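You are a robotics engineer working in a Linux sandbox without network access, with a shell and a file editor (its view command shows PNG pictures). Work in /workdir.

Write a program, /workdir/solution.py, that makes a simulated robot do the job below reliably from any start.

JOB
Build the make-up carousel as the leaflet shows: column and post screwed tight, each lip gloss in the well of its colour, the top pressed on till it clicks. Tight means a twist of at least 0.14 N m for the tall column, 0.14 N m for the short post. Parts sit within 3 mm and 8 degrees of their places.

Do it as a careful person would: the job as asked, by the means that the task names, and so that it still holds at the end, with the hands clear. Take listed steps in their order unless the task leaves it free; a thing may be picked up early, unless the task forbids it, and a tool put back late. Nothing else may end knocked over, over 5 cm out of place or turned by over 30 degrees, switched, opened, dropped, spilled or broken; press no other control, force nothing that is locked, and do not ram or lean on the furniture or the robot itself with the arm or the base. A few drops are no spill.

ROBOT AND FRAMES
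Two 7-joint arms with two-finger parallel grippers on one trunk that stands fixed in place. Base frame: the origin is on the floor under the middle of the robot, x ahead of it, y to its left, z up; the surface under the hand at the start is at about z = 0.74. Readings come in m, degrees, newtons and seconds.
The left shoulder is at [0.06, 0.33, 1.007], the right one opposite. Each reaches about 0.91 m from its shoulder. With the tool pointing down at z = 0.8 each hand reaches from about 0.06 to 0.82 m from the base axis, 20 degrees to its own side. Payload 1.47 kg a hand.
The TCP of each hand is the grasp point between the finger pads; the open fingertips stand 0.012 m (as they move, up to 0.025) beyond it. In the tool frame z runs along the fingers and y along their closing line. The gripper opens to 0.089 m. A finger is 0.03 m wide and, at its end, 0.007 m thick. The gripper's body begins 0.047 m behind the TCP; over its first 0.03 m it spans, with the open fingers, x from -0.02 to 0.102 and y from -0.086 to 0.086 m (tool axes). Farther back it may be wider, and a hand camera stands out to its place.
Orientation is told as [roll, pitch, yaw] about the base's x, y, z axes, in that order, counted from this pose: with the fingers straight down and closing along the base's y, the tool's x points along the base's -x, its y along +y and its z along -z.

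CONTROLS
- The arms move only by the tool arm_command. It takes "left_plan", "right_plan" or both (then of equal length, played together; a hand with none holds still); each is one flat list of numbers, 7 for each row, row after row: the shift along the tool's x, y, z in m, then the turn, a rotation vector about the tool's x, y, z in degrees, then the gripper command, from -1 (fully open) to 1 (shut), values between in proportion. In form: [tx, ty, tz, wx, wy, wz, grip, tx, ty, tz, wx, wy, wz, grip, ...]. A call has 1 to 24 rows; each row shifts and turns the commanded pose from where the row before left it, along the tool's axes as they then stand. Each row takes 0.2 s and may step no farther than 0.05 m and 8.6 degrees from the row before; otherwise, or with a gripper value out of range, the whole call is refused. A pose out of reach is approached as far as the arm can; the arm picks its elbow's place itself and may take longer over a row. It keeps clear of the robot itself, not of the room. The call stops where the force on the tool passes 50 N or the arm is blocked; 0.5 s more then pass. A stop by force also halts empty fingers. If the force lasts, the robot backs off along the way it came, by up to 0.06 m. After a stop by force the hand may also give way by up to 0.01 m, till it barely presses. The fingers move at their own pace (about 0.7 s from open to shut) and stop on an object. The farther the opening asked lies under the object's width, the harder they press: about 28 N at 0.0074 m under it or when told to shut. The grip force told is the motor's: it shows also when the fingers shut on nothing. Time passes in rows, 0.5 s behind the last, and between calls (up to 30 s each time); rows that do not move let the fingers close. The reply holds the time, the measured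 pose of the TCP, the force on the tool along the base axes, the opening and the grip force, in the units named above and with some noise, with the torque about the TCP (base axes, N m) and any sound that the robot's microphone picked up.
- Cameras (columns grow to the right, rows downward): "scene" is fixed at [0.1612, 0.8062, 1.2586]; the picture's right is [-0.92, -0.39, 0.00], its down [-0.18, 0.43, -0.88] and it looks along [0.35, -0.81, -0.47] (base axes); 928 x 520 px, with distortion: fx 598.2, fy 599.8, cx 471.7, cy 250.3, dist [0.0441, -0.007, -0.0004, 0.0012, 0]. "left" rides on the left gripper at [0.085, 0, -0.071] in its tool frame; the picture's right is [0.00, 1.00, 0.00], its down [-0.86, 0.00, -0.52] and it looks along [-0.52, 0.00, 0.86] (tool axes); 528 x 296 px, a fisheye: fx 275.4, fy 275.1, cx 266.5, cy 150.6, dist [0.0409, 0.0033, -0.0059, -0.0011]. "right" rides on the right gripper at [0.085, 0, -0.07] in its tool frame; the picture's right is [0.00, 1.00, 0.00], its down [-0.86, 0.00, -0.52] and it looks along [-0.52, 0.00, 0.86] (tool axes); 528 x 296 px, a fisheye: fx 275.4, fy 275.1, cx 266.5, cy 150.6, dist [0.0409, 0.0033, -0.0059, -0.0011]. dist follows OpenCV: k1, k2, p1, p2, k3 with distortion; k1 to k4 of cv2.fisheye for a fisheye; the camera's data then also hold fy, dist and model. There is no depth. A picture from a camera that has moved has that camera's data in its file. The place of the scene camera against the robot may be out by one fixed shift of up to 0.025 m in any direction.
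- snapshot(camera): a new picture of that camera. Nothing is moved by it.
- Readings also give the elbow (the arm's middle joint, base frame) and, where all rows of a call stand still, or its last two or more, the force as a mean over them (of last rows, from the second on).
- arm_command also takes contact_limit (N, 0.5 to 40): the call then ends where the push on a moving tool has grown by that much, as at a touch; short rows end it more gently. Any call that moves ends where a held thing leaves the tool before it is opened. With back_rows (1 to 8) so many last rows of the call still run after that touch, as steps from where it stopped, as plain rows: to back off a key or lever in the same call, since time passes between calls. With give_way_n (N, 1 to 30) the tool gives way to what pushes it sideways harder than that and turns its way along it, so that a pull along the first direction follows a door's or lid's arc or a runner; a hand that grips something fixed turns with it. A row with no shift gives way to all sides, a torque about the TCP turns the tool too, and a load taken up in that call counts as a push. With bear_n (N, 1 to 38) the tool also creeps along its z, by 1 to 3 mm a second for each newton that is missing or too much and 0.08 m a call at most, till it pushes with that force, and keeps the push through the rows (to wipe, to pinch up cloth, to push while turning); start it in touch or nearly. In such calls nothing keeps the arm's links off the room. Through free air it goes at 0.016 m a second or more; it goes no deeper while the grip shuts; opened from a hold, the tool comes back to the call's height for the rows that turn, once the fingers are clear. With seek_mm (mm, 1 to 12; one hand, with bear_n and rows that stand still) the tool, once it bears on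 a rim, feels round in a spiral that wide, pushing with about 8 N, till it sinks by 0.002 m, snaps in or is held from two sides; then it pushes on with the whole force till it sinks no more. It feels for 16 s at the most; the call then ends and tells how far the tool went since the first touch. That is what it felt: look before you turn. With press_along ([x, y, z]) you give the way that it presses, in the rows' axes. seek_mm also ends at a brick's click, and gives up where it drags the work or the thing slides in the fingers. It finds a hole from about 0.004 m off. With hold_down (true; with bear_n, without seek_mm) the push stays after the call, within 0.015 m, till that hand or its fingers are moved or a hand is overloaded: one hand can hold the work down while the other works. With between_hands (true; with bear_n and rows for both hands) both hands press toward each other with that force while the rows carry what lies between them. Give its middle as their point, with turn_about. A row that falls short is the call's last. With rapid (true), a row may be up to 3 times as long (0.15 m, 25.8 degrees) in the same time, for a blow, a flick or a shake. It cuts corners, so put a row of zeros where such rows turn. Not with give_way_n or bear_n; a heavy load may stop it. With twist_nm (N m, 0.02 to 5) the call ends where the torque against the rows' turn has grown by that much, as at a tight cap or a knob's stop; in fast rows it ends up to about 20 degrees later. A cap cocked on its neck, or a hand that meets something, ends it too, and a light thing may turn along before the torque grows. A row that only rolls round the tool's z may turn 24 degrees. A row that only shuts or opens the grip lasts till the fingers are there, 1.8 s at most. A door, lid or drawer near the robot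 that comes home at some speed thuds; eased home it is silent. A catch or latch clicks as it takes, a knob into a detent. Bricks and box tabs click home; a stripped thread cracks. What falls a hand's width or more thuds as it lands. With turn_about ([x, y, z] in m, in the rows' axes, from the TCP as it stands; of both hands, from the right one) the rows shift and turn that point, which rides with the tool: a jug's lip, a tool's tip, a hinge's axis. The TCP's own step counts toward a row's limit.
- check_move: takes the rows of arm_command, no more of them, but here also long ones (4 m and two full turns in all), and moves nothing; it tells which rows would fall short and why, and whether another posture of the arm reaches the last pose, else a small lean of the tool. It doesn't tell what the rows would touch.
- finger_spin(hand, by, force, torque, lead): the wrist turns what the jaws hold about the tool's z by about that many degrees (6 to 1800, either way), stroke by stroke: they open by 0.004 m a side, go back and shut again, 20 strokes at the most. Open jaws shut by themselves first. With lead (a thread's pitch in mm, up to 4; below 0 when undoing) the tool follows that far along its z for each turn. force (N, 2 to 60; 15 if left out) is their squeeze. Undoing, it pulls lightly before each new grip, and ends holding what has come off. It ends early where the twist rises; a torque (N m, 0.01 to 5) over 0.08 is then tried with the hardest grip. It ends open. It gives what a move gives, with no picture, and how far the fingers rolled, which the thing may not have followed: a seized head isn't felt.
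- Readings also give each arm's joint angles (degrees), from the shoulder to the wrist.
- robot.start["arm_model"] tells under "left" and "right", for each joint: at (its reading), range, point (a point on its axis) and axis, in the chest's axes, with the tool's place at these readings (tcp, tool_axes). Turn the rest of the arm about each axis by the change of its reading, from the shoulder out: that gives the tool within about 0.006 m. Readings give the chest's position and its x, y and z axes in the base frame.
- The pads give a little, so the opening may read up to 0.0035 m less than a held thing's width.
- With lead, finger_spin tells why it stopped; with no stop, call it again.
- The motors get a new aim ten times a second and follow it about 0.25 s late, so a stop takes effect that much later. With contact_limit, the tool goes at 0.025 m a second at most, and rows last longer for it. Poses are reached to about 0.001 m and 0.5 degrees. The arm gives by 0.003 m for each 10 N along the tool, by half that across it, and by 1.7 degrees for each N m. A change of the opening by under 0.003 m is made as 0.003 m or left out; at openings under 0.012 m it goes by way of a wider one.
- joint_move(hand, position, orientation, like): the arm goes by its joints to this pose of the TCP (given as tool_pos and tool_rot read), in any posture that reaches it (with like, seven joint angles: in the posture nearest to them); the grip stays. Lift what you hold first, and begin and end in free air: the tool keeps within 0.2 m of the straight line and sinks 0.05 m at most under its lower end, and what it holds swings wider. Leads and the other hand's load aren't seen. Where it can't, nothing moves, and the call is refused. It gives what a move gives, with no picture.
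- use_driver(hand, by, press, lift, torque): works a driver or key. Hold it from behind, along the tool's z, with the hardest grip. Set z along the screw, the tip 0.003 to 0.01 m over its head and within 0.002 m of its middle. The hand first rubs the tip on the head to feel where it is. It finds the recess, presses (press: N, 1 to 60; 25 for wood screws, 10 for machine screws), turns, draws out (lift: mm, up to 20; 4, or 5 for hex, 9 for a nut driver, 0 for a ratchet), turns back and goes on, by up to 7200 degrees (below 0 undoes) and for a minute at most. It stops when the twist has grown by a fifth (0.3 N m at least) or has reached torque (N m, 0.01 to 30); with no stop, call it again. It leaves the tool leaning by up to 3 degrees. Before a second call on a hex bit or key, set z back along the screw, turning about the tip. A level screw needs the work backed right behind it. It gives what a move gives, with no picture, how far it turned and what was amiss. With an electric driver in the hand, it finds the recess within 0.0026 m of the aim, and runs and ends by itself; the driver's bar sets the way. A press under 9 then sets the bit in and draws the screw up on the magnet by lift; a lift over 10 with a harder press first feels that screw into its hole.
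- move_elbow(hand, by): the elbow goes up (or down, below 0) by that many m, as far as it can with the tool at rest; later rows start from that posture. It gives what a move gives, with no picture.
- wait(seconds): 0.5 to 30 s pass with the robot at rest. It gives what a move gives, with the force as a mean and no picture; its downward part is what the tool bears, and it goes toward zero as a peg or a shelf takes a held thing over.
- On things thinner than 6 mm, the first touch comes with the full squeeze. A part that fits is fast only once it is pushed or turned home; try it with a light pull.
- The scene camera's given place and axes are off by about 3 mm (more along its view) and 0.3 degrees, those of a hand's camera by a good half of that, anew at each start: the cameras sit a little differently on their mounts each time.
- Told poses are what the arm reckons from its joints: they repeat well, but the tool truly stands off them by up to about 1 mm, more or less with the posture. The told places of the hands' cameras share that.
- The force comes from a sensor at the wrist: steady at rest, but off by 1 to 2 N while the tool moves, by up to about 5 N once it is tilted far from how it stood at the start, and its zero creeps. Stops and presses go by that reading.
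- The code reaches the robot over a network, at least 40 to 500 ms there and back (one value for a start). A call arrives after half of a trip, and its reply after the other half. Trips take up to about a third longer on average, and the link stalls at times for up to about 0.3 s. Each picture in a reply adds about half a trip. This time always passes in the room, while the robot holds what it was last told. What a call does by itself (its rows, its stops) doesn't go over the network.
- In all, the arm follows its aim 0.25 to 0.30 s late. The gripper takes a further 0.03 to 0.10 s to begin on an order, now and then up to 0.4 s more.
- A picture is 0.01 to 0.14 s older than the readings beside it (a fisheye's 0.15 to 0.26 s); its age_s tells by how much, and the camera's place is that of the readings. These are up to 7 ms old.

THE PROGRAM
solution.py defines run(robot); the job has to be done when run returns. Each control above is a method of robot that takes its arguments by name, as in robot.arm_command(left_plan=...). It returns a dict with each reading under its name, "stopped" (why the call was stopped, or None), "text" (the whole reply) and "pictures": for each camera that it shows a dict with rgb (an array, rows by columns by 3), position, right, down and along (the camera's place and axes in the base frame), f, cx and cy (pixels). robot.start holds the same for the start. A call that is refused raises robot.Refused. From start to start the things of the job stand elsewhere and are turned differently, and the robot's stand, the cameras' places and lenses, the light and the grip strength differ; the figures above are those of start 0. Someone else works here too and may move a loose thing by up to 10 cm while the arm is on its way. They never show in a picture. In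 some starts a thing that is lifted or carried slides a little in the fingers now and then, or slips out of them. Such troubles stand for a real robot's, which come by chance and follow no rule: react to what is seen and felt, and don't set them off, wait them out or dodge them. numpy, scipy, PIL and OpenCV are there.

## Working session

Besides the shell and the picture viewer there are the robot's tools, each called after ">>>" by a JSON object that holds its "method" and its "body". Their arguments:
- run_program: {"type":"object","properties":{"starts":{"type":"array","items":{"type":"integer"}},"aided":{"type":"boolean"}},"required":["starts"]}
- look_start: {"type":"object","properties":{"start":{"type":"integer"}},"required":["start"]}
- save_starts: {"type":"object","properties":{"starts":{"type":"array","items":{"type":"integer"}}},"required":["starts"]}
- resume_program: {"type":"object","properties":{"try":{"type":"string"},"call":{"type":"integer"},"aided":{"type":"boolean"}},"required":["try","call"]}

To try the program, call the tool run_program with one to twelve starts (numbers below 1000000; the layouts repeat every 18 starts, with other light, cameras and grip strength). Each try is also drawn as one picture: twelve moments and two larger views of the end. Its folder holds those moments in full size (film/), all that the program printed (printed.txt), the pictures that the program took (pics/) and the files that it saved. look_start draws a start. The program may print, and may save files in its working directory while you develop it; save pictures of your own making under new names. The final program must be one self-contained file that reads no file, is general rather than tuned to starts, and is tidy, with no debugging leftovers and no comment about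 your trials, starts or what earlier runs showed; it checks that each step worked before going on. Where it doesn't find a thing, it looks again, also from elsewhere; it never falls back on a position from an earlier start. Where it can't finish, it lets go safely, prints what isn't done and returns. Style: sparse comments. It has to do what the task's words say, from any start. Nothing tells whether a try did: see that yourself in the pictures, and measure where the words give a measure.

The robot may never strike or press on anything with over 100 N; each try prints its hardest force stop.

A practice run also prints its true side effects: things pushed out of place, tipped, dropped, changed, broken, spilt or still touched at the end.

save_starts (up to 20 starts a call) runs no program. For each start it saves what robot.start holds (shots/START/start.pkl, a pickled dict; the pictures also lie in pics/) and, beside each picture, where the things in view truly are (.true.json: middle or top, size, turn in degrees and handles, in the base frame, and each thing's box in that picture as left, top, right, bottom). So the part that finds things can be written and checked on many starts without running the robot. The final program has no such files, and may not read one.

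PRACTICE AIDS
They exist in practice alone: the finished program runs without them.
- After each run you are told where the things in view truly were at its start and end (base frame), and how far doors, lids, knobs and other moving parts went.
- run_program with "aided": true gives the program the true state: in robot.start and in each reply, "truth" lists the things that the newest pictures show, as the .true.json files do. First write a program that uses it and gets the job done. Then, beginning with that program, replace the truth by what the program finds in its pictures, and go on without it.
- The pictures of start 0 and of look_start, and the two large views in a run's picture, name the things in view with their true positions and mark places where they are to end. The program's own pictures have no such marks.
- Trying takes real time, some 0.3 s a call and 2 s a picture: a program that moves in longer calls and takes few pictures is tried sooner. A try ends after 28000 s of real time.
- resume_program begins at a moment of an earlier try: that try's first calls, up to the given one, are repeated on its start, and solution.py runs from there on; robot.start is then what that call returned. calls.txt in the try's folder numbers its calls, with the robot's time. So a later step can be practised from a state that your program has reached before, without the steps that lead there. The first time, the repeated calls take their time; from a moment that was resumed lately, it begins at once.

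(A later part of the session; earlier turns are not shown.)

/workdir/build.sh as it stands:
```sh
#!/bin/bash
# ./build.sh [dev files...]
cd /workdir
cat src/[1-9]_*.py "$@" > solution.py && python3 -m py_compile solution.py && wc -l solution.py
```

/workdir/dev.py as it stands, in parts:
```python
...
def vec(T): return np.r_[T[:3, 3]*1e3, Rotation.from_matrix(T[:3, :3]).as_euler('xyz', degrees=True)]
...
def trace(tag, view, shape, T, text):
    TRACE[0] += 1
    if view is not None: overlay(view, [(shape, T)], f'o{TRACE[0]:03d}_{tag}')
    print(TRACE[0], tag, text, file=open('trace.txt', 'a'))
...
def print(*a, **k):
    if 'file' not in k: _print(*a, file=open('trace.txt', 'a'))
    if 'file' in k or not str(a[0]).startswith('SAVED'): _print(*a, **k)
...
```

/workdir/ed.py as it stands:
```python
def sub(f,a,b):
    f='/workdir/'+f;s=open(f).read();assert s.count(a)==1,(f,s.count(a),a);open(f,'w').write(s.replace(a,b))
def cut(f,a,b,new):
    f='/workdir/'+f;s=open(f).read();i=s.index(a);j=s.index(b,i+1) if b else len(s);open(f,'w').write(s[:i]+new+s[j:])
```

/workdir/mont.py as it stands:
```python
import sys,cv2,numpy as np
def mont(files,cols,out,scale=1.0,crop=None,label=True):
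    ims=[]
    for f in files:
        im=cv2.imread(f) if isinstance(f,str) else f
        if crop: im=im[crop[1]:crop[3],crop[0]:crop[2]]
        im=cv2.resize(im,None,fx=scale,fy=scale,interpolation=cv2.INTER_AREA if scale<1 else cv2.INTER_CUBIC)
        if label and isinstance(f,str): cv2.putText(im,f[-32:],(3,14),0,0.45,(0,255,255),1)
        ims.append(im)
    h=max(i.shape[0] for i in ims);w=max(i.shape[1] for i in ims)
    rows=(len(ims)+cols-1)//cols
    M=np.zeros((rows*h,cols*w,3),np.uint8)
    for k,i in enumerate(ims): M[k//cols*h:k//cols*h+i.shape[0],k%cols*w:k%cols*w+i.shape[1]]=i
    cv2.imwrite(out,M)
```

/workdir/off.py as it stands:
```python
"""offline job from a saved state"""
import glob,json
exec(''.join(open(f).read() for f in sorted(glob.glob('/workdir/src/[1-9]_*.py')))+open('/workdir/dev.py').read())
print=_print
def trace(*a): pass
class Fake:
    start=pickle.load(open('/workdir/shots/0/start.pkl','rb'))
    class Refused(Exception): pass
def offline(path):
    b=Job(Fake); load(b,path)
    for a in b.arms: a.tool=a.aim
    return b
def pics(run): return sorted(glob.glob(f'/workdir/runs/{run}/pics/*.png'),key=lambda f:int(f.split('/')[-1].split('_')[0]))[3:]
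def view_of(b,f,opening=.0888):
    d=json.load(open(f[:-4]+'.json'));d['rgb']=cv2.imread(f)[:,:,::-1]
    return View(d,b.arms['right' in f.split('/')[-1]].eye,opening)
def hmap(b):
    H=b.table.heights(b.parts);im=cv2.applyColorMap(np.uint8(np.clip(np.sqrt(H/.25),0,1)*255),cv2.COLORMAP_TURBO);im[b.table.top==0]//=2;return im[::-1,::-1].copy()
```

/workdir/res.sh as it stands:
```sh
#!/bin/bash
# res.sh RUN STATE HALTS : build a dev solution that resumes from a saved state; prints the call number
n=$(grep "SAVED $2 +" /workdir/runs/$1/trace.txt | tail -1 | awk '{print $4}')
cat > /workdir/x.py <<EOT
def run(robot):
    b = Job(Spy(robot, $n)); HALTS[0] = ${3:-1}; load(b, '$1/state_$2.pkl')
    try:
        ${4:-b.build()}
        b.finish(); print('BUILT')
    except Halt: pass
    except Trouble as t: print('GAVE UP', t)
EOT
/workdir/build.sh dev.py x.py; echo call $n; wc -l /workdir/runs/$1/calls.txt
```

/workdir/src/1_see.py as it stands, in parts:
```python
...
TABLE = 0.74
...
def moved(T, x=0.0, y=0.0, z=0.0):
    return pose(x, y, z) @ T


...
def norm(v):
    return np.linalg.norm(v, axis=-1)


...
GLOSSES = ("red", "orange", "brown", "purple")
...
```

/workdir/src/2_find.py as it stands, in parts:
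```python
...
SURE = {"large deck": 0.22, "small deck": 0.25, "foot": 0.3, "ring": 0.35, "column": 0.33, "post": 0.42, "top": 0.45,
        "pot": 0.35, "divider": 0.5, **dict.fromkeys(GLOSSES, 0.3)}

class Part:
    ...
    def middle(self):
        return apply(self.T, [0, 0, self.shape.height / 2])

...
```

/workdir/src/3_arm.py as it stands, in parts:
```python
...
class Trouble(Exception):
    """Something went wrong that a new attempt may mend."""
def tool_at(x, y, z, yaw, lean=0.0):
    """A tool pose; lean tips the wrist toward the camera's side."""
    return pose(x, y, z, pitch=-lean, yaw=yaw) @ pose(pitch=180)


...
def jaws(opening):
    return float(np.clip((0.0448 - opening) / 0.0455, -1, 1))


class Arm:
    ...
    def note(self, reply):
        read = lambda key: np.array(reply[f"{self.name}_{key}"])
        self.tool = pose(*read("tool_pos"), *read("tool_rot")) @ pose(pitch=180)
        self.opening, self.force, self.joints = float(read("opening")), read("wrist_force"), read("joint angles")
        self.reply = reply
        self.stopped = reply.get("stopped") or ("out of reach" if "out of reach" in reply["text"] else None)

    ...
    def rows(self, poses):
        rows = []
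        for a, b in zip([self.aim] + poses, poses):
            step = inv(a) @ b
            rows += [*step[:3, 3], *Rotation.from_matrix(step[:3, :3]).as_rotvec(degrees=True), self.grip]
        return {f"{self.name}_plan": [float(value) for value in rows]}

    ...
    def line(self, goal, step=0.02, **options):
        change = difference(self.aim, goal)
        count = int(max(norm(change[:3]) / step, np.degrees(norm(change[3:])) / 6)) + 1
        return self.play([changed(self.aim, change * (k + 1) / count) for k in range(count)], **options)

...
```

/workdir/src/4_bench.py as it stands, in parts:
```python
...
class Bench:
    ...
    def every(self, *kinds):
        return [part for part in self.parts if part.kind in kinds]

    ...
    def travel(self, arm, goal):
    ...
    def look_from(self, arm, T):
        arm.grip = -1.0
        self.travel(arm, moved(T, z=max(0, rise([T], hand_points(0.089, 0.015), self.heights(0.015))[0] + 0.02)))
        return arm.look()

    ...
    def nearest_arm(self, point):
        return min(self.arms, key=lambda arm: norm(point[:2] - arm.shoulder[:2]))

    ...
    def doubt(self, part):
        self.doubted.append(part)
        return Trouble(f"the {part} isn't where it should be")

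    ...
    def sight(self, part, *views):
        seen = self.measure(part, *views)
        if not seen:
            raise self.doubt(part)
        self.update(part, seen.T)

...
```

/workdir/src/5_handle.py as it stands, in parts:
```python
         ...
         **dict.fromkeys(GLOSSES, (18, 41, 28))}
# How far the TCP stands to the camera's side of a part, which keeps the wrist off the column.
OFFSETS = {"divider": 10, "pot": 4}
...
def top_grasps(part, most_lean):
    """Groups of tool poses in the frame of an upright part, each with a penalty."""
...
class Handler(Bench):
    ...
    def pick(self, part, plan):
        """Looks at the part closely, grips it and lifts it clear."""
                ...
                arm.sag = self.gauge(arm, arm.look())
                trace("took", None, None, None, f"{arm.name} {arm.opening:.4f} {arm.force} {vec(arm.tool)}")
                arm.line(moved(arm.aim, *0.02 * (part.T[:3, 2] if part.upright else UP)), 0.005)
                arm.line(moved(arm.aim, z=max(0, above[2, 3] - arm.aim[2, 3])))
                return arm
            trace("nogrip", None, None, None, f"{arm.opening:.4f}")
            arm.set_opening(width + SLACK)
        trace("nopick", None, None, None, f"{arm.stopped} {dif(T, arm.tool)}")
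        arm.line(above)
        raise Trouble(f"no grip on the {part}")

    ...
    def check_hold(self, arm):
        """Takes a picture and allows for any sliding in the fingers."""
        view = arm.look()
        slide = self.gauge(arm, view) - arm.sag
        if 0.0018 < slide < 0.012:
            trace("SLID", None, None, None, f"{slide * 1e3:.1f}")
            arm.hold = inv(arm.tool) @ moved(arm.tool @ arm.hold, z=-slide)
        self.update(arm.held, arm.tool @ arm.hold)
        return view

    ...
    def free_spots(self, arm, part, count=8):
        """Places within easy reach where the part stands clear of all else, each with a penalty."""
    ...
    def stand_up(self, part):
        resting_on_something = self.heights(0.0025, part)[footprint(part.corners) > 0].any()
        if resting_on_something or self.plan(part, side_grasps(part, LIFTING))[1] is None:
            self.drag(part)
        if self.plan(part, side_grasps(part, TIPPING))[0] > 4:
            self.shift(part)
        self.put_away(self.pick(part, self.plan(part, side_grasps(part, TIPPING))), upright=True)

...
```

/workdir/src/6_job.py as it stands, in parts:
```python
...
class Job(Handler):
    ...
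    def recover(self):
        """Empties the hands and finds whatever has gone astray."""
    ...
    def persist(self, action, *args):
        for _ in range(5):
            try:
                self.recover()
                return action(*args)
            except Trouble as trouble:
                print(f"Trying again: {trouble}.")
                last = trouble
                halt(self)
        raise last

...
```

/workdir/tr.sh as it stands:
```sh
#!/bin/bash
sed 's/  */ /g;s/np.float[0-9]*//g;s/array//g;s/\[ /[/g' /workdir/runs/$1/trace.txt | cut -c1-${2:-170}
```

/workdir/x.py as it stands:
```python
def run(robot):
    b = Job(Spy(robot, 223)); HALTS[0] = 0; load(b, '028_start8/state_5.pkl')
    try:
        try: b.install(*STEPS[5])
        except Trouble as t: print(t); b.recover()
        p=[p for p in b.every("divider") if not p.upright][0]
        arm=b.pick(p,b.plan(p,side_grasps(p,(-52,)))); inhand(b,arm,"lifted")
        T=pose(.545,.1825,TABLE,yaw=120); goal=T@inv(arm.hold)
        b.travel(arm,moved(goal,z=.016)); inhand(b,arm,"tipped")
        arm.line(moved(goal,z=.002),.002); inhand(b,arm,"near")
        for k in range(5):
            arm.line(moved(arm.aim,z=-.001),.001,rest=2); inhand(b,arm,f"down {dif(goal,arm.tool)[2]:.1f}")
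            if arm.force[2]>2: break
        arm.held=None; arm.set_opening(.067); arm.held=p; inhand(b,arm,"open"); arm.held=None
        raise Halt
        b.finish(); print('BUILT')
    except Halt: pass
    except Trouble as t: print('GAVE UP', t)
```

```bash
cd /workdir && python3 - <<'E'
from ed import *
H='src/5_handle.py'
cut(H,'GRIPS = ','# How far the TCP','''GRIPS = {"foot": (15, 24), "ring": (34, 1.2), "large deck": (28, 9), "small deck": (27.5, 18), "column": (24.5, 46, 40),
         "post": (24.5, 7, 14), "divider": (3, 19, 22), "pot": (40, 22, 24), "top": (14, 17.5),
         **dict.fromkeys(GLOSSES, (18, 32, 28))}
''')
sub(H,'if 0.0018 < slide < 0.012:','if 0.0018 < slide < 0.02:')
E
cat >> dev.py <<'E'
def drop(b, part, xy, h=.06, speed=.03, lean=0):
    arm = b.pick(part, b.plan(part, top_grasps(part, 24)))
    T = moved(arm.aim, *(np.r_[xy, TABLE + h] - (arm.aim @ arm.hold)[:3, 3]))
    d = (T - arm.aim)[:3, 3] * [1, 1, 0]; d = d / norm(d) * speed if norm(d) > .001 else np.array([speed, 0, 0])
    b.travel(arm, moved(T, *-4.5 * d))
    poses = [moved(T, *(k - 3.5) * d) for k in range(6)]
    plan = arm.rows(poses); rows = np.array(list(plan.values())[0]).reshape(-1, 7); rows[2:, 6] = jaws(arm.width + .008)
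    arm.note(b.robot.arm_command(**{list(plan)[0]: rows.ravel().tolist()})); arm.aim = poses[-1]; arm.grip = rows[-1, 6]; arm.width = np.inf
E
./res.sh 028_start8 5 0 'p=[p for p in b.every("divider") if p.on is None][0]
        drop(b,p,(.53,.16)); b.recover(); save(b,"flat")
        arm=b.pick(p,b.plan(p,side_grasps(p,(-52,)))); inhand(b,arm,"lifted")
        T=pose(.545,.1825,TABLE,yaw=120); T=b.best_place(arm,[turned(T,y) for y in range(0,360,30)]); goal=T@inv(arm.hold)
        b.travel(arm,moved(goal,z=.016)); inhand(b,arm,"tipped")
        arm.line(moved(goal,z=.002),.002); inhand(b,arm,"near")
        for k in range(5):
            arm.line(moved(arm.aim,z=-.001),.001,rest=2); inhand(b,arm,f"down {dif(goal,arm.tool)[2]:.1f}")
            if arm.force[2]>2: break
        arm.held=None; arm.set_opening(.067); arm.held=p; inhand(b,arm,"open"); arm.held=None
        raise Halt'
```

```text
1510 solution.py
call 223
292 /workdir/runs/028_start8/calls.txt
```

>>> {"method": "resume_program", "body": {"try": "028_start8", "call": 223}}

```text
start 8: the program ran to its end; ended at 528 s after 21 calls; force stops 0; side effects: none; picture: runs/032_start8/film.png
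truly, at the start (base frame, m): carousel foot middle [0.546, -0.105, 0.773], turned -77.0 degrees; bearing ring middle [0.405, -0.081, 0.744], turned 84.0 degrees; bearing ring middle [0.704, -0.138, 0.744], turned -86.0 degrees; divider middle [0.428, 0.28, 0.768], turned -90.0 degrees; brush pot middle [0.701, -0.022, 0.763], turned -126.0 degrees; divider middle [0.461, 0.28, 0.768], turned -90.0 degrees; brush pot middle [0.701, -0.203, 0.763], turned -124.0 degrees; divider middle [0.5, 0.28, 0.768], turned -90.0 degrees; brush pot middle [0.433, 0.403, 0.763], turned 105.0 degrees; divider middle [0.536, 0.28, 0.768], turned -90.0 degrees; brush pot middle [0.374, 0.333, 0.763], turned 24.0 degrees; lip gloss middle [0.573, -0.468, 0.771], turned 111.0 degrees; lip gloss middle [0.719, -0.273, 0.771], turned 164.0 degrees; lip gloss middle [0.559, -0.541, 0.771], turned 160.0 degrees; lip gloss middle [0.393, -0.45, 0.771], turned -65.0 degrees; large deck middle [0.484, 0.11, 0.754], turned -83.0 degrees
truly, at the end (base frame, m): carousel foot middle [0.503, -0.076, 0.773], turned -52.0 degrees; bearing ring middle [0.704, -0.138, 0.744], turned -86.0 degrees; divider middle [0.455, -0.12, 0.791], turned -139.0 degrees; brush pot middle [0.701, -0.022, 0.763], turned -126.0 degrees; divider middle [0.551, -0.034, 0.791], turned 41.0 degrees; brush pot middle [0.701, -0.203, 0.763], turned -124.0 degrees; divider middle [0.5, 0.28, 0.768], turned -90.0 degrees; brush pot middle [0.433, 0.403, 0.763], turned 105.0 degrees; divider middle [0.566, 0.229, 0.741], turned -76.0 degrees; brush pot middle [0.374, 0.333, 0.763], turned 24.0 degrees; lip gloss middle [0.573, -0.468, 0.771], turned 111.0 degrees; lip gloss middle [0.719, -0.273, 0.771], turned 164.0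 degrees; lip gloss middle [0.559, -0.541, 0.771], turned 160.0 degrees; lip gloss middle [0.393, -0.45, 0.771], turned -65.0 degrees; large deck middle [0.503, -0.076, 0.779], turned -49.0 degrees; small deck middle [0.568, -0.306, 0.754], turned 20.0 degrees
GAVE UP no way to take the divider
```

```bash
cd /workdir && ./tr.sh 032_start8
```

```text
1 sight divider 0.68 [-2. 1.1 0. 0. 3.2 0.4]
2 gauge divider 0.93 0.6 0.0028
3 took left 0.0028 [-0.2 -0.2 0.6] [536.2 289.4 790.1 -176.8 -0.2 90.3]
4 search divider [((0.88), ([545.2, 225.3, 741.5, 90. , 0. , 103.6])), ((0.37), ([560.2, 199.8, 746. , -0. , -0. , 13. ]))]
SAVED flat + 244
GAVE UP no way to take the divider
```

```bash
cd /workdir && ./res.sh 032_start8 flat 0 'p=[p for p in b.every("divider") if not p.upright][0]
        b.drag(p)
        arm=b.pick(p,b.plan(p,side_grasps(p,(-52,)))); inhand(b,arm,"lifted")
        T=pose(.545,.1425,TABLE,yaw=120); T=b.best_place(arm,[turned(T,y) for y in range(0,360,30)]); goal=T@inv(arm.hold)
        b.travel(arm,moved(goal,z=.016)); inhand(b,arm,"tipped")
        arm.line(moved(goal,z=.002),.002); inhand(b,arm,"near")
        for k in range(5):
            arm.line(moved(arm.aim,z=-.001),.001,rest=2); inhand(b,arm,f"down {dif(goal,arm.tool)[2]:.1f}")
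            if arm.force[2]>2: break
        arm.held=None; arm.set_opening(.067); arm.held=p; inhand(b,arm,"open"); arm.held=None
        raise Halt'
```

```text
1510 solution.py
call 244
244 /workdir/runs/032_start8/calls.txt
```

>>> {"method": "resume_program", "body": {"try": "032_start8", "call": 244}}

```text
start 8: the program ran to its end; ended at 600 s after 39 calls; force stops 0; side effects: none; picture: runs/033_start8/film.png
truly, at the start (base frame, m): carousel foot middle [0.546, -0.105, 0.773], turned -77.0 degrees; bearing ring middle [0.405, -0.081, 0.744], turned 84.0 degrees; bearing ring middle [0.704, -0.138, 0.744], turned -86.0 degrees; divider middle [0.428, 0.28, 0.768], turned -90.0 degrees; brush pot middle [0.701, -0.022, 0.763], turned -126.0 degrees; divider middle [0.461, 0.28, 0.768], turned -90.0 degrees; brush pot middle [0.701, -0.203, 0.763], turned -124.0 degrees; divider middle [0.5, 0.28, 0.768], turned -90.0 degrees; brush pot middle [0.433, 0.403, 0.763], turned 105.0 degrees; divider middle [0.536, 0.28, 0.768], turned -90.0 degrees; brush pot middle [0.374, 0.333, 0.763], turned 24.0 degrees; lip gloss middle [0.573, -0.468, 0.771], turned 111.0 degrees; lip gloss middle [0.719, -0.273, 0.771], turned 164.0 degrees; lip gloss middle [0.559, -0.541, 0.771], turned 160.0 degrees; lip gloss middle [0.393, -0.45, 0.771], turned -65.0 degrees; large deck middle [0.484, 0.11, 0.754], turned -83.0 degrees
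truly, at the end (base frame, m): carousel foot middle [0.503, -0.076, 0.773], turned -52.0 degrees; bearing ring middle [0.704, -0.138, 0.744], turned -86.0 degrees; divider middle [0.455, -0.12, 0.791], turned -139.0 degrees; brush pot middle [0.701, -0.022, 0.763], turned -126.0 degrees; divider middle [0.551, -0.034, 0.791], turned 41.0 degrees; brush pot middle [0.701, -0.203, 0.763], turned -124.0 degrees; divider middle [0.5, 0.28, 0.768], turned -90.0 degrees; brush pot middle [0.433, 0.403, 0.763], turned 105.0 degrees; divider middle [0.546, 0.144, 0.762], turned -30.0 degrees; brush pot middle [0.374, 0.333, 0.763], turned 24.0 degrees; lip gloss middle [0.573, -0.468, 0.771], turned 111.0 degrees; lip gloss middle [0.719, -0.273, 0.771], turned 164.0 degrees; lip gloss middle [0.559, -0.541, 0.771], turned 160.0 degrees; lip gloss middle [0.393, -0.45, 0.771], turned -65.0 degrees; large deck middle [0.503, -0.076, 0.779], turned -49.0 degrees; small deck middle [0.568, -0.306, 0.754], turned 20.0 degrees
```

```bash
cd /workdir && ./tr.sh 033_start8
```

```text
1 drag [566.6 230.4 767. 180. 0. -15. ] [601.5 194.3 767.4 -179.8 0.1 -15.1] [-0.4 0.3 3.6] None
2 search divider [((0.91), ([620.4, 201.1, 741.5, 90. , 0. , -76.6]))]
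3 sight divider 0.83 [1.3 -0. -0. 0. 0. 0. ]
4 gauge divider 0.31 -0.8 0.0542
5 took left 0.0542 [-0.5 -1.2 0.8] [587.7 192.2 767.4 -179.7 37.8 -166.5]
6 inhand lifted 0.41 [-1.2 0.1 0.4 -0. 0.1 0.2] world [622.7 200.2 800.4 89.9 -0.1 -76.8] F[-0.5 -0.9 0.5]
7 inhand tipped 0.50 [-0.6 0.3 1. -0.1 0.8 -0. ] world [546. 143. 755.5 -0.6 -0.1 -30.2] F[0.3 0.3 -0.3]
8 inhand near 0.42 [-0.7 0.3 0.2 -0. 0.1 0. ] world [546.2 143.6 741.6 0.1 -0.1 -29.7] F[0.2 0.1 -0.1]
9 inhand down 0.9 0.42 [-0.6 0.3 0.2 -0. 0.2 0. ] world [546.2 143.4 740.6 0. -0.2 -29.7] F[0.3 0. -0.2]
10 inhand down 0.1 0.40 [-0.7 0.3 0.4 -0. 0.2 0. ] world [546.2 143.7 739.8 -0. -0.1 -29.7] F[0.4 0.1 -0.1]
11 inhand down -0.6 0.41 [-0.6 0.2 0.2 -0. 0.2 0. ] world [546.2 143.5 739. -0. -0.2 -29.7] F[0. 0.2 0.5]
12 inhand down -0.7 0.40 [-0.6 0.3 0.7 -0. 0.5 -0. ] world [546.5 143.2 738.5 -0.5 -0.2 -29.7] F[-0.2 0.4 2.6]
13 inhand open 0.45 [-1.5 0.4 1.5 -0. -0. 0. ] world [546. 143.3 736.6 0.1 -0.3 -29.7] F[0.4 0.1 -0.1]
```

```bash
cd /workdir && python3 - <<'E'
from ed import *
H='src/5_handle.py';J='src/6_job.py'
sub(H,'''        arm.line(above)
        raise Trouble(f"no grip on the {part}")''','''        arm.line(above)
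        raise self.doubt(part)''')
sub(J,'for _ in range(5):\n            try:','for _ in range(8):\n            try:')
import re,glob,collections,numpy as np
S=collections.defaultdict(list)
for f in sorted(glob.glob('runs/028_*/trace.txt')):
    L=open(f).read().split('\n')
    for i,l in enumerate(L):
        m=re.match(r'\d+ sight (.*?) (\d\.\d\d) \[(.*?)\]',l)
        if m:
            k='pick' if ' gauge' in L[i+1] and ' took' in L[i+3] else 'confirm' if 'SAVED' in L[i+1] else 'base' if ' try' in L[i+1] else 'other'
            S[re.sub('.* lip ','',m[1]),k].append((float(m[2]),np.hypot(*map(float,m[3].split()[:2]))))
for k in sorted(S):
    a=np.array(S[k]);print(k,len(a),'score',np.sort(a[:,0])[:3],'med %.2f'%np.median(a[:,0]),'off %.1f'%a[:,1].max())
E
cat >> dev.py <<'E'
def droptest(b, kinds, h=.065):
    for k, kind in enumerate(kinds):
        p = [p for p in b.every(kind) if p.on is None][k % len(b.every(kind))]
        try:
            if not p.upright: b.persist(b.stand_up, p)
            xy = b.free_spots(b.nearest_arm(p.middle), p)[0][0]
            drop(b, p, xy, h); b.recover()
            print('DROPPED', p, 'up' if p.upright else 'lying', vec(p.T))
            v = b.look_from(b.nearest_arm(p.middle), tool_at(*p.middle[:2], TABLE + .12, 120 * b.nearest_arm(p.middle).side)); trace('fell', v, p.shape, p.T, str(p))
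            def mend():
                if not p.upright: b.stand_up(p)
                b.sight(p, b.look_from(b.nearest_arm(p.middle), tool_at(*p.middle[:2], TABLE + .13, 120 * b.nearest_arm(p.middle).side)))
            b.persist(mend)
        except Trouble as t:
            print('FAILED', p, t); b.doubted.clear()
    raise Halt
E
./res.sh 028_start6 0 99 'droptest(b,["pot","red","top","ring","column","post","pot","purple","top","small deck"])'
```

```text
('column', 'base') 10 score [0.77 0.78 0.83] med 0.87 off 1.7
('column', 'confirm') 8 score [0.59 0.62 0.62] med 0.68 off 1.6
('column', 'pick') 8 score [0.58 0.65 0.66] med 0.71 off 5.3
('divider', 'confirm') 28 score [0.29 0.34 0.38] med 0.48 off 3.6
('divider', 'other') 6 score [0.   0.54 0.67] med 0.81 off 15.2
('divider', 'pick') 34 score [0.49 0.53 0.53] med 0.68 off 4.9
('foot', 'base') 16 score [0.59 0.62 0.67] med 0.73 off 1.7
('foot', 'confirm') 8 score [0.64 0.65 0.71] med 0.79 off 1.3
('foot', 'other') 1 score [0.] med 0.00 off 14.5
('foot', 'pick') 8 score [0.75 0.76 0.79] med 0.80 off 5.4
('gloss', 'confirm') 20 score [0.45 0.47 0.49] med 0.56 off 2.9
('gloss', 'other') 4 score [0.37 0.37 0.46] med 0.42 off 13.7
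('gloss', 'pick') 21 score [0.57 0.62 0.62] med 0.71 off 6.2
('large deck', 'base') 62 score [0.52 0.58 0.61] med 0.81 off 4.2
('large deck', 'confirm') 8 score [0.76 0.78 0.8 ] med 0.85 off 1.2
('large deck', 'pick') 8 score [0.81 0.83 0.86] med 0.91 off 1.2
('post', 'base') 5 score [0.76 0.8  0.82] med 0.82 off 0.9
('post', 'confirm') 5 score [0.65 0.67 0.72] med 0.72 off 1.6
('post', 'pick') 14 score [0.7  0.72 0.75] med 0.81 off 6.5
('pot', 'confirm') 20 score [0.62 0.62 0.7 ] med 0.78 off 2.6
('pot', 'other') 1 score [0.] med 0.00 off 17.0
('pot', 'pick') 21 score [0.89 0.9  0.9 ] med 0.94 off 4.9
('ring', 'confirm') 13 score [0.7  0.74 0.75] med 0.75 off 0.9
('ring', 'other') 4 score [0.   0.01 0.98] med 0.49 off 11.3
('ring', 'pick') 14 score [0.96 0.96 0.98] med 0.99 off 5.0
('small deck', 'base') 26 score [0.44 0.51 0.52] med 0.62 off 1.1
('small deck', 'confirm') 5 score [0.67 0.67 0.69] med 0.69 off 0.8
('small deck', 'pick') 6 score [0.68 0.7  0.7 ] med 0.71 off 0.8
('top', 'confirm') 5 score [0.78 0.88 0.92] med 0.92 off 0.9
('top', 'pick') 5 score [0.9  0.93 0.94] med 0.94 off 5.3
1516 solution.py
call 51
497 /workdir/runs/028_start6/calls.txt
```

```bash
cd /workdir && sed -i 's/"divider": 0.5,/"divider": 0.42,/' src/2_find.py && ./res.sh 028_start6 0 99 'droptest(b,["pot","red","top","ring","column","post","pot","purple","top","small deck"])'
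```

```text
1516 solution.py
call 51
497 /workdir/runs/028_start6/calls.txt
```

>>> {"method": "resume_program", "body": {"try": "028_start6", "call": 51}}

```text
start 6: the program ran to its end; ended at 1119 s after 457 calls; force stops 1, the hardest at 50 N; side effects: none; picture: runs/034_start6/film.png
truly, at the start (base frame, m): carousel foot middle [0.552, -0.011, 0.773], turned -90.0 degrees; bearing ring middle [0.651, -0.154, 0.744], turned -24.0 degrees; bearing ring middle [0.387, 0.031, 0.744], turned 54.0 degrees; divider middle [0.428, 0.38, 0.768], turned -90.0 degrees; brush pot middle [0.653, 0.484, 0.763], turned -12.0 degrees; divider middle [0.461, 0.38, 0.768], turned -90.0 degrees; brush pot middle [0.741, 0.371, 0.763], turned -126.0 degrees; divider middle [0.5, 0.38, 0.768], turned -90.0 degrees; brush pot middle [0.733, 0.006, 0.763], turned 162.0 degrees; divider middle [0.536, 0.38, 0.768], turned -90.0 degrees; brush pot middle [0.69, 0.184, 0.763], turned -42.0 degrees; lip gloss middle [0.555, -0.389, 0.771], turned 20.0 degrees; lip gloss middle [0.444, -0.021, 0.771], turned 97.0 degrees; lip gloss middle [0.441, -0.384, 0.771], turned -107.0 degrees; lip gloss middle [0.419, -0.066, 0.771], turned 93.0 degrees; large deck middle [0.49, 0.222, 0.754], turned 93.0 degrees
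truly, at the end (base frame, m): carousel foot middle [0.58, 0.001, 0.773], turned -120.0 degrees; bearing ring middle [0.651, -0.154, 0.744], turned -24.0 degrees; bearing ring middle [0.372, 0.036, 0.744], turned 64.0 degrees; divider middle [0.428, 0.38, 0.768], turned -90.0 degrees; brush pot middle [0.648, 0.263, 0.763], turned -99.0 degrees; divider middle [0.461, 0.38, 0.768], turned -90.0 degrees; brush pot middle [0.741, 0.371, 0.763], turned -126.0 degrees; divider middle [0.5, 0.38, 0.768], turned -90.0 degrees; brush pot middle [0.426, -0.465, 0.763], turned -109.0 degrees; divider middle [0.536, 0.38, 0.768], turned -90.0 degrees; brush pot middle [0.69, 0.184, 0.763], turned -42.0 degrees; lip gloss middle [0.52, -0.43, 0.771], turned -61.0 degrees; lip gloss middle [0.4, -0.145, 0.771], turned 0.0 degrees; lip gloss middle [0.441, -0.384, 0.771], turned -107.0 degrees; lip gloss middle [0.408, -0.023, 0.749], turned 78.0 degrees; large deck middle [0.49, 0.222, 0.754], turned 93.0 degrees
DROPPED pot lying [701.  266.1 760.   90.   -0.   35. ]
Trying again: the left arm didn't get there.
Trying again: no way to take the pot.
DROPPED red lip gloss lying [ 436.6 -209.9  748.8   90.     0.     4.5]
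DROPPED top up [ 630.8 -381.9  740.     0.    -0.     0. ]
DROPPED ring up [371.9  37.  740.   -0.    0.    0. ]
DROPPED column up [ 427.7 -219.7  740.    -0.    -0.    -0. ]
DROPPED post lying [ 470.9 -131.5  752.3   90.     0.  -133.8]
DROPPED pot lying [ 458.8  -95.   760.    90.     0.  -133.4]
DROPPED purple lip gloss lying [424.7 -72.8 748.8  90.    0.  140.5]
DROPPED top up [ 613.4 -414.6  740.    -0.    -0.    -0. ]
DROPPED small deck up [ 472.  -247.9  740.     0.    -0.    83.2]
```

```bash
cd /workdir && ./tr.sh 034_start6 | grep -v "gauge\|took\|SAVED\|unwind"
```

```text
1 sight pot 0.96 [-0.7 -0.3 -0. -0. -0. -0. ]
4 search pot [((0.87), ([701. , 266.1, 760. , 90. , -0. , 35. ])), ((0.23), ([857.9, 94.5, 760. , 90. , 0. , -13.8]))]
DROPPED pot lying [701. 266.1 760. 90. -0. 35. ]
5 fell pot
6 sight pot 0.96 [0. -0.5 -0. 0. 0. 0.2]
9 down True [0.2 -0.4 0.3 0.2 0.3 -0.3] [-0.3 0.4 0.7] [700.4 277.1 760. 90. -0. -84.8]
10 sight pot 0.95 [-0.5 -3. 0. -0. 0. -0.5]
13 blocked out of reach [668. 278.2 811.2 149.9 -0.2 50.6] [677.5 285.7 799. 180. 38.2 90. ]
15 blocked out of reach [667.5 277.6 820.1 149.5 -0.7 50.4] [677.5 285.7 799. 180. 38.2 90. ]
17 blocked out of reach [667.5 276. 828.9 149.1 -0.9 49.9] [677.5 285.7 799. 180. 38.2 90. ]
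Trying again: the left arm didn't get there.
19 down True [-0.2 0.7 9.8 0.1 0.1 0. ] [-0.5 -1. 0.6] [694.1 280.2 744.9 40.1 -31. -41.3]
20 blocked out of reach [668.5 272.2 853.5 165.5 -7.5 24.4] [677.5 275. 874.1 180. 0. -0. ]
22 drag [677.5 275. 814.1 180. 0. -0. ] [642.5 310.2 799.3 179.9 -0.1 0.1] [-0.3 0. 0.1] None
23 search pot [((0.92), ([725.8, 296.7, 740. , -0. , 0. , 0. ])), ((0.16), ([886.1, 206.5, 760. , 90. , 0. , -80.1]))]
24 sight pot 0.95 [0.3 -0. -0. -0. -0. -0. ]
27 down True [0.5 -0.1 0.3 0.1 0.2 -0.2] [-0.4 0.1 0.7] [647.5 262.5 740. 0. 0. 0. ]
Trying again: no way to take the pot.
28 sight pot 0.98 [0.1 0.6 0. 0. -0. -0. ]
30 sight red lip gloss 0.82 [-1.2 2.4 -0. -0. -0. 6. ]
33 search red lip gloss [((0.84), ([436.6, -209.9, 748.8, 90. , 0. , 4.5]))]
DROPPED red lip gloss lying [436.6 -209.9 748.8 90. 0. 4.5]
34 fell red lip gloss
35 drag [439.1 -240.8 781.6 180. 0. 15. ] [393.2 -258.9 782. -179.9 0. 15. ] [0.6 0.3 2.9] None
36 search red lip gloss [((0.66), ([391.6, -227.4, 748.8, 90. , -0. , 5. ]))]
37 sight red lip gloss 0.84 [-0.7 0.8 0. -0. 0. 0.1]
40 down True [-0.4 -0.7 -1.3 -0.2 -0.1 0. ] [-0.4 0.3 0.7] [520. -430. 740. 0. 0. -60.]
41 sight red lip gloss 0.59 [-0.5 -0.1 -0. -0. -0. 0.5]
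42 sight top 0.89 [0. 2.8 0. -0. 0. 0. ]
45 search top [((0.88), ([630.8, -381.9, 740. , 0. , -0. , 0. ]))]
DROPPED top up [630.8 -381.9 740. 0. -0. 0. ]
46 fell top
47 sight top 0.88 [0.3 0.1 -0. 0. -0. -0. ]
48 sight ring 1.00 [0.5 1.2 0. -0. -0. 0. ]
51 search ring [((1.0), ([371.9, 37. , 740. , -0. , 0. , 0. ])), ((0.28), ([841.8, -158.2, 740. , -0. , -0. , 0. ]))]
DROPPED ring up [371.9 37. 740. -0. 0. 0. ]
52 fell ring
53 sight ring 1.00 [-0.1 0.4 0. 0. 0. -0. ]
54 sight column 0.62 [-0.9 3. -0. -0. 0. -0. ]
57 search column [((0.82), ([427.7, -219.7, 740. , -0. , -0. , -0. ])), ((0.5), ([428.6, -226.8, 752.2, 90. , -0. , -8.6]))]
DROPPED column up [427.7 -219.7 740. -0. -0. -0. ]
59 fell column
60 sight column 0.70 [0.2 -0.1 -0. -0. -0. -0. ]
61 sight post 0.90 [-2.9 3.8 -0. -0. 0. 0.9]
64 down True [0.4 0.4 0.3 -0.2 0.2 -0.1] [0. 0.6 1.5] [675. -255. 740. 0. 0. 0.]
65 sight post 0.67 [0.3 0.2 -0. -0. 0. 0. ]
68 search post [((0.78), ([470.9, -131.5, 752.3, 90. , 0. , -133.8])), ((0.14), ([476.8, -297.1, 752.3, 90. , 0. , 55.1]))]
DROPPED post lying [470.9 -131.5 752.3 90. 0. -133.8]
69 fell post
70 sight post 0.69 [-1.1 0.4 -0. -0. -0. -0.5]
73 down True [-0.6 -0.8 0. -0.1 0.1 -0.1] [-0.3 0.3 1.2] [663.8 -286.2 752.3 90. 0. -164.3]
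74 sight post 0.88 [1.3 -0.6 -0. -0. -0. 0.1]
77 down True [-0.4 -1.7 0.3 -0.2 -0.1 0.1] [-0.3 0. 1.1] [657.5 -255. 740. 0. 0. 0. ]
78 sight post 0.63 [-0.7 -2.1 -0. -0. 0. -0. ]
79 sight pot 0.98 [-1.3 3. -0. 0. 0. -0. ]
82 search pot [((0.95), ([458.8, -95. , 760. , 90. , 0. , -133.4])), ((0.19), ([887.6, 107.1, 760. , 90. , 0. , -47.6]))]
DROPPED pot lying [458.8 -95. 760. 90. 0. -133.4]
83 fell pot
84 drag [442. -79.2 804. 180. 0. 30. ] [421.8 -124.7 801.6 -179.8 0.1 30.4] [-0.4 0.1 0.9] None
85 search pot [((0.9), ([455.5, -114.4, 760. , 90. , 0. , -133.6])), ((0.18), ([882.7, 96.5, 760. , 90. , -0. , -87.1]))]
86 sight pot 0.95 [-0.4 -0. -0. -0. -0. 0. ]
89 down True [0.1 0.3 -0.2 0.1 -0. 0.1] [-0.3 -0.2 0.8] [430.4 -442.6 760. 90. 0. -13.6]
90 sight pot 0.82 [0.9 1.4 -0. 0. -0. -0.5]
93 down True [0.6 -0. 0.1 -0.1 -0. 0.4] [-0.4 0.1 0.5] [425. -465. 740. 0. 0. -30.]
94 sight pot 0.99 [0.5 0. -0. -0. 0. -0. ]
95 sight purple lip gloss 0.67 [-1.2 2.4 0. -0. 0. 1.8]
98 search purple lip gloss [((0.68), ([424.7, -72.8, 748.8, 90. , 0. , 140.5]))]
DROPPED purple lip gloss lying [424.7 -72.8 748.8 90. 0. 140.5]
99 fell purple lip gloss
100 drag [444.4 -48.9 781.6 180. 0. 105. ] [444.4 1.3 782.4 -180. 0.3 105. ] [-0.9 -0.6 3.3] None
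101 search purple lip gloss [((0.55), ([426.1, -27. , 748.8, 90. , 0. , 141.6]))]
102 sight purple lip gloss 0.84 [0.1 -1. 0. -0. -0. 0.9]
105 down True [0.3 -0.3 0.4 -0.2 0.1 0.1] [-0.4 -1.4 1.8] [400. -145. 740. 0. 0. 90.]
106 sight purple lip gloss 0.49 [-0.2 -0.2 -0. 0. 0. -2.5]
107 sight top 0.91 [0.2 0.1 -0. 0. -0. -0. ]
110 search top [((0.91), ([613.4, -414.6, 740. , -0. , -0. , -0. ]))]
DROPPED top up [613.4 -414.6 740. -0. -0. -0. ]
111 fell top
112 sight top 0.89 [0.4 0.5 -0. 0. -0. 0. ]
113 sight small deck 0.68 [0.2 0.1 -0. -0. -0. -0.2]
116 blocked stopped in row 13 (right hand): the force on the tool passed its limit at 50 N (the readings are from after the stop); the commanded pose is now the measured 
118 search small deck [((0.15), ([457. , -224.5, 740. , 0. , 0. , 86.2])), ((0.03), ([898. , -94.6, 740. , -0. , 0. , -120.2]))]
120 search small deck [((0.24), ([472.8, -239. , 740. , -0. , 0. , 88.3]))]
121 search small deck [((0.35), ([472. , -247.9, 740. , 0. , -0. , 83.2])), ((0.0), ([890.1, -106.9, 740. , -0. , 0. , -95.5]))]
DROPPED small deck up [472. -247.9 740. 0. -0. 83.2]
122 fell small deck
123 sight small deck 0.25 [-10.9 11.5 0. -0. 0. 12.9]
```

```bash
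cd /workdir
python3 - <<'E'
from mont import mont
import glob
d='runs/034_start6/'
fs=[glob.glob(d+f'o{n:03d}_*')[0] for n in (5,28,83,94,34,99,106,59,122)]
mont(fs,3,'v/a.png',.5)
E
grep "out of reach" runs/034_start6/log.txt | cut -c1-420 | sed 's/left hand out of reach, approached as far as the arm can//'
```

```text
97 arm_command {'left_plan': 14} 205.5 [0.668, 0.2782, 0.8112] [30.1, 0.2, -129.4] [-0.1, -0.8, -0.8] [0.06, -0.02, 0.05] 0.0393 [27.4, 64.0, -61.1, 82.6, -89.3, -66.6, 175.6] : row 2 (row 2: joint 7 at its end (1 is at the shoulder); short by 0.001 m and 4.0 degrees)
98 arm_command {'left_plan': 2} 206.4 [0.6677, 0.278, 0.8161] [30.4, 0.5, -129.3] [-0.1, -0.9, 0.0] [0.11, 0.02, 0.06] 0.0393 [27.2, 62.0, -59.4, 83.4, -91.0, -65.0, 175.4] : row 1 (row 1: joint 7 at its end (1 is at the shoulder); short by 0.011 m and 0.0 degrees)
99 arm_command {'left_plan': 20} 207.4 [0.6676, 0.2771, 0.8203] [30.6, 0.7, -129.6] [-0.4, -0.8, 0.1] [0.12, -0.01, 0.08] 0.0393 [27.3, 61.5, -59.5, 83.6, -91.2, -65.2, 175.2] : row 1 (row 1: joint 7 at its end (1 is at the shoulder); short by 0.005 m and 0.0 degrees)
100 arm_command {'left_plan': 13} 208.6 [0.6675, 0.2776, 0.8201] [30.5, 0.7, -129.6] [-0.5, -1.1, -0.1] [0.14, -0.04, 0.09] 0.0393 [27.3, 61.6, -59.6, 83.5, -91.2, -65.2, 175.3] : row 2 (row 2: joint 7 at its end (1 is at the shoulder); short by 0.002 m and 6.0 degrees)
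101 arm_command {'left_plan': 2} 209.6 [0.6675, 0.2764, 0.8242] [30.5, 0.7, -129.6] [-0.4, -1.3, -0.3] [0.16, -0.03, 0.09] 0.0393 [27.5, 61.2, -59.9, 83.3, -91.7, -65.4, 175.9] : row 1 (row 1: joint 7 at its end (1 is at the shoulder); short by 0.01 m and 0.0 degrees)
102 arm_command {'left_plan': 20} 210.6 [0.6675, 0.2758, 0.8292] [30.9, 0.9, -130.1] [-0.2, -0.9, -0.3] [0.12, 0.0, 0.07] 0.0393 [27.6, 60.6, -59.9, 83.7, -91.6, -65.5, 175.1] : row 1 (row 1: joint 7 at its end (1 is at the shoulder); short by 0.005 m and 0.0 degrees)
103 arm_command {'left_plan': 13} 211.7 [0.6675, 0.276, 0.8289] [30.9, 0.9, -130.1] [-0.4, -1.1, -0.2] [0.14, -0.03, 0.08] 0.0393 [27.6, 60.7, -59.9, 83.7, -91.6, -65.5, 175.1] : row 2 (row 2: joint 7 at its end (1 is at the shoulder); short by 0.003 m and 6.0 degrees)
104 arm_command {'left_plan': 2} 212.6 [0.6678, 0.2756, 0.8343] [30.7, 1.4, -130.1] [-0.5, -0.8, 0.1] [0.12, -0.02, 0.07] 0.0393 [28.1, 60.2, -60.5, 83.6, -92.3, -65.4, 175.6] : row 1 (row 1: joint 7 at its end (1 is at the shoulder); short by 0.01 m and 0.0 degrees)
105 arm_command {'left_plan': 19} 213.7 [0.6681, 0.2741, 0.839] [31.0, 1.6, -130.3] [-0.4, -0.8, 0.1] [0.12, -0.01, 0.07] 0.0393 [28.2, 59.7, -60.5, 83.7, -92.4, -65.5, 175.5] : row 1 (row 1: joint 7 at its end (1 is at the shoulder); short by 0.005 m and 0.0 degrees)
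110 arm_command {'left_plan': 15} 224.3 [0.6685, 0.2722, 0.8535] [14.5, 7.5, -155.6] [-0.2, -0.2, 0.0] [0.03, -0.01, 0.01] 0.0 [24.1, 78.0, -84.6, 52.0, -87.8, -86.6, 175.8] : row 9 (row 9: joint 7 at its end (1 is at the shoulder); short by 0.003 m and 3.0 degrees)
111 arm_command {'left_plan': 2} 225.3 [0.6683, 0.271, 0.861] [14.7, 7.9, -156.2] [-0.1, -0.6, 0.0] [0.08, 0.0, 0.02] 0.0 [24.5, 77.3, -84.8, 52.7, -88.0, -86.9, 174.9] : row 1 (row 1: joint 7 at its end (1 is at the shoulder); short by 0.007 m and 0.0 degrees)
```

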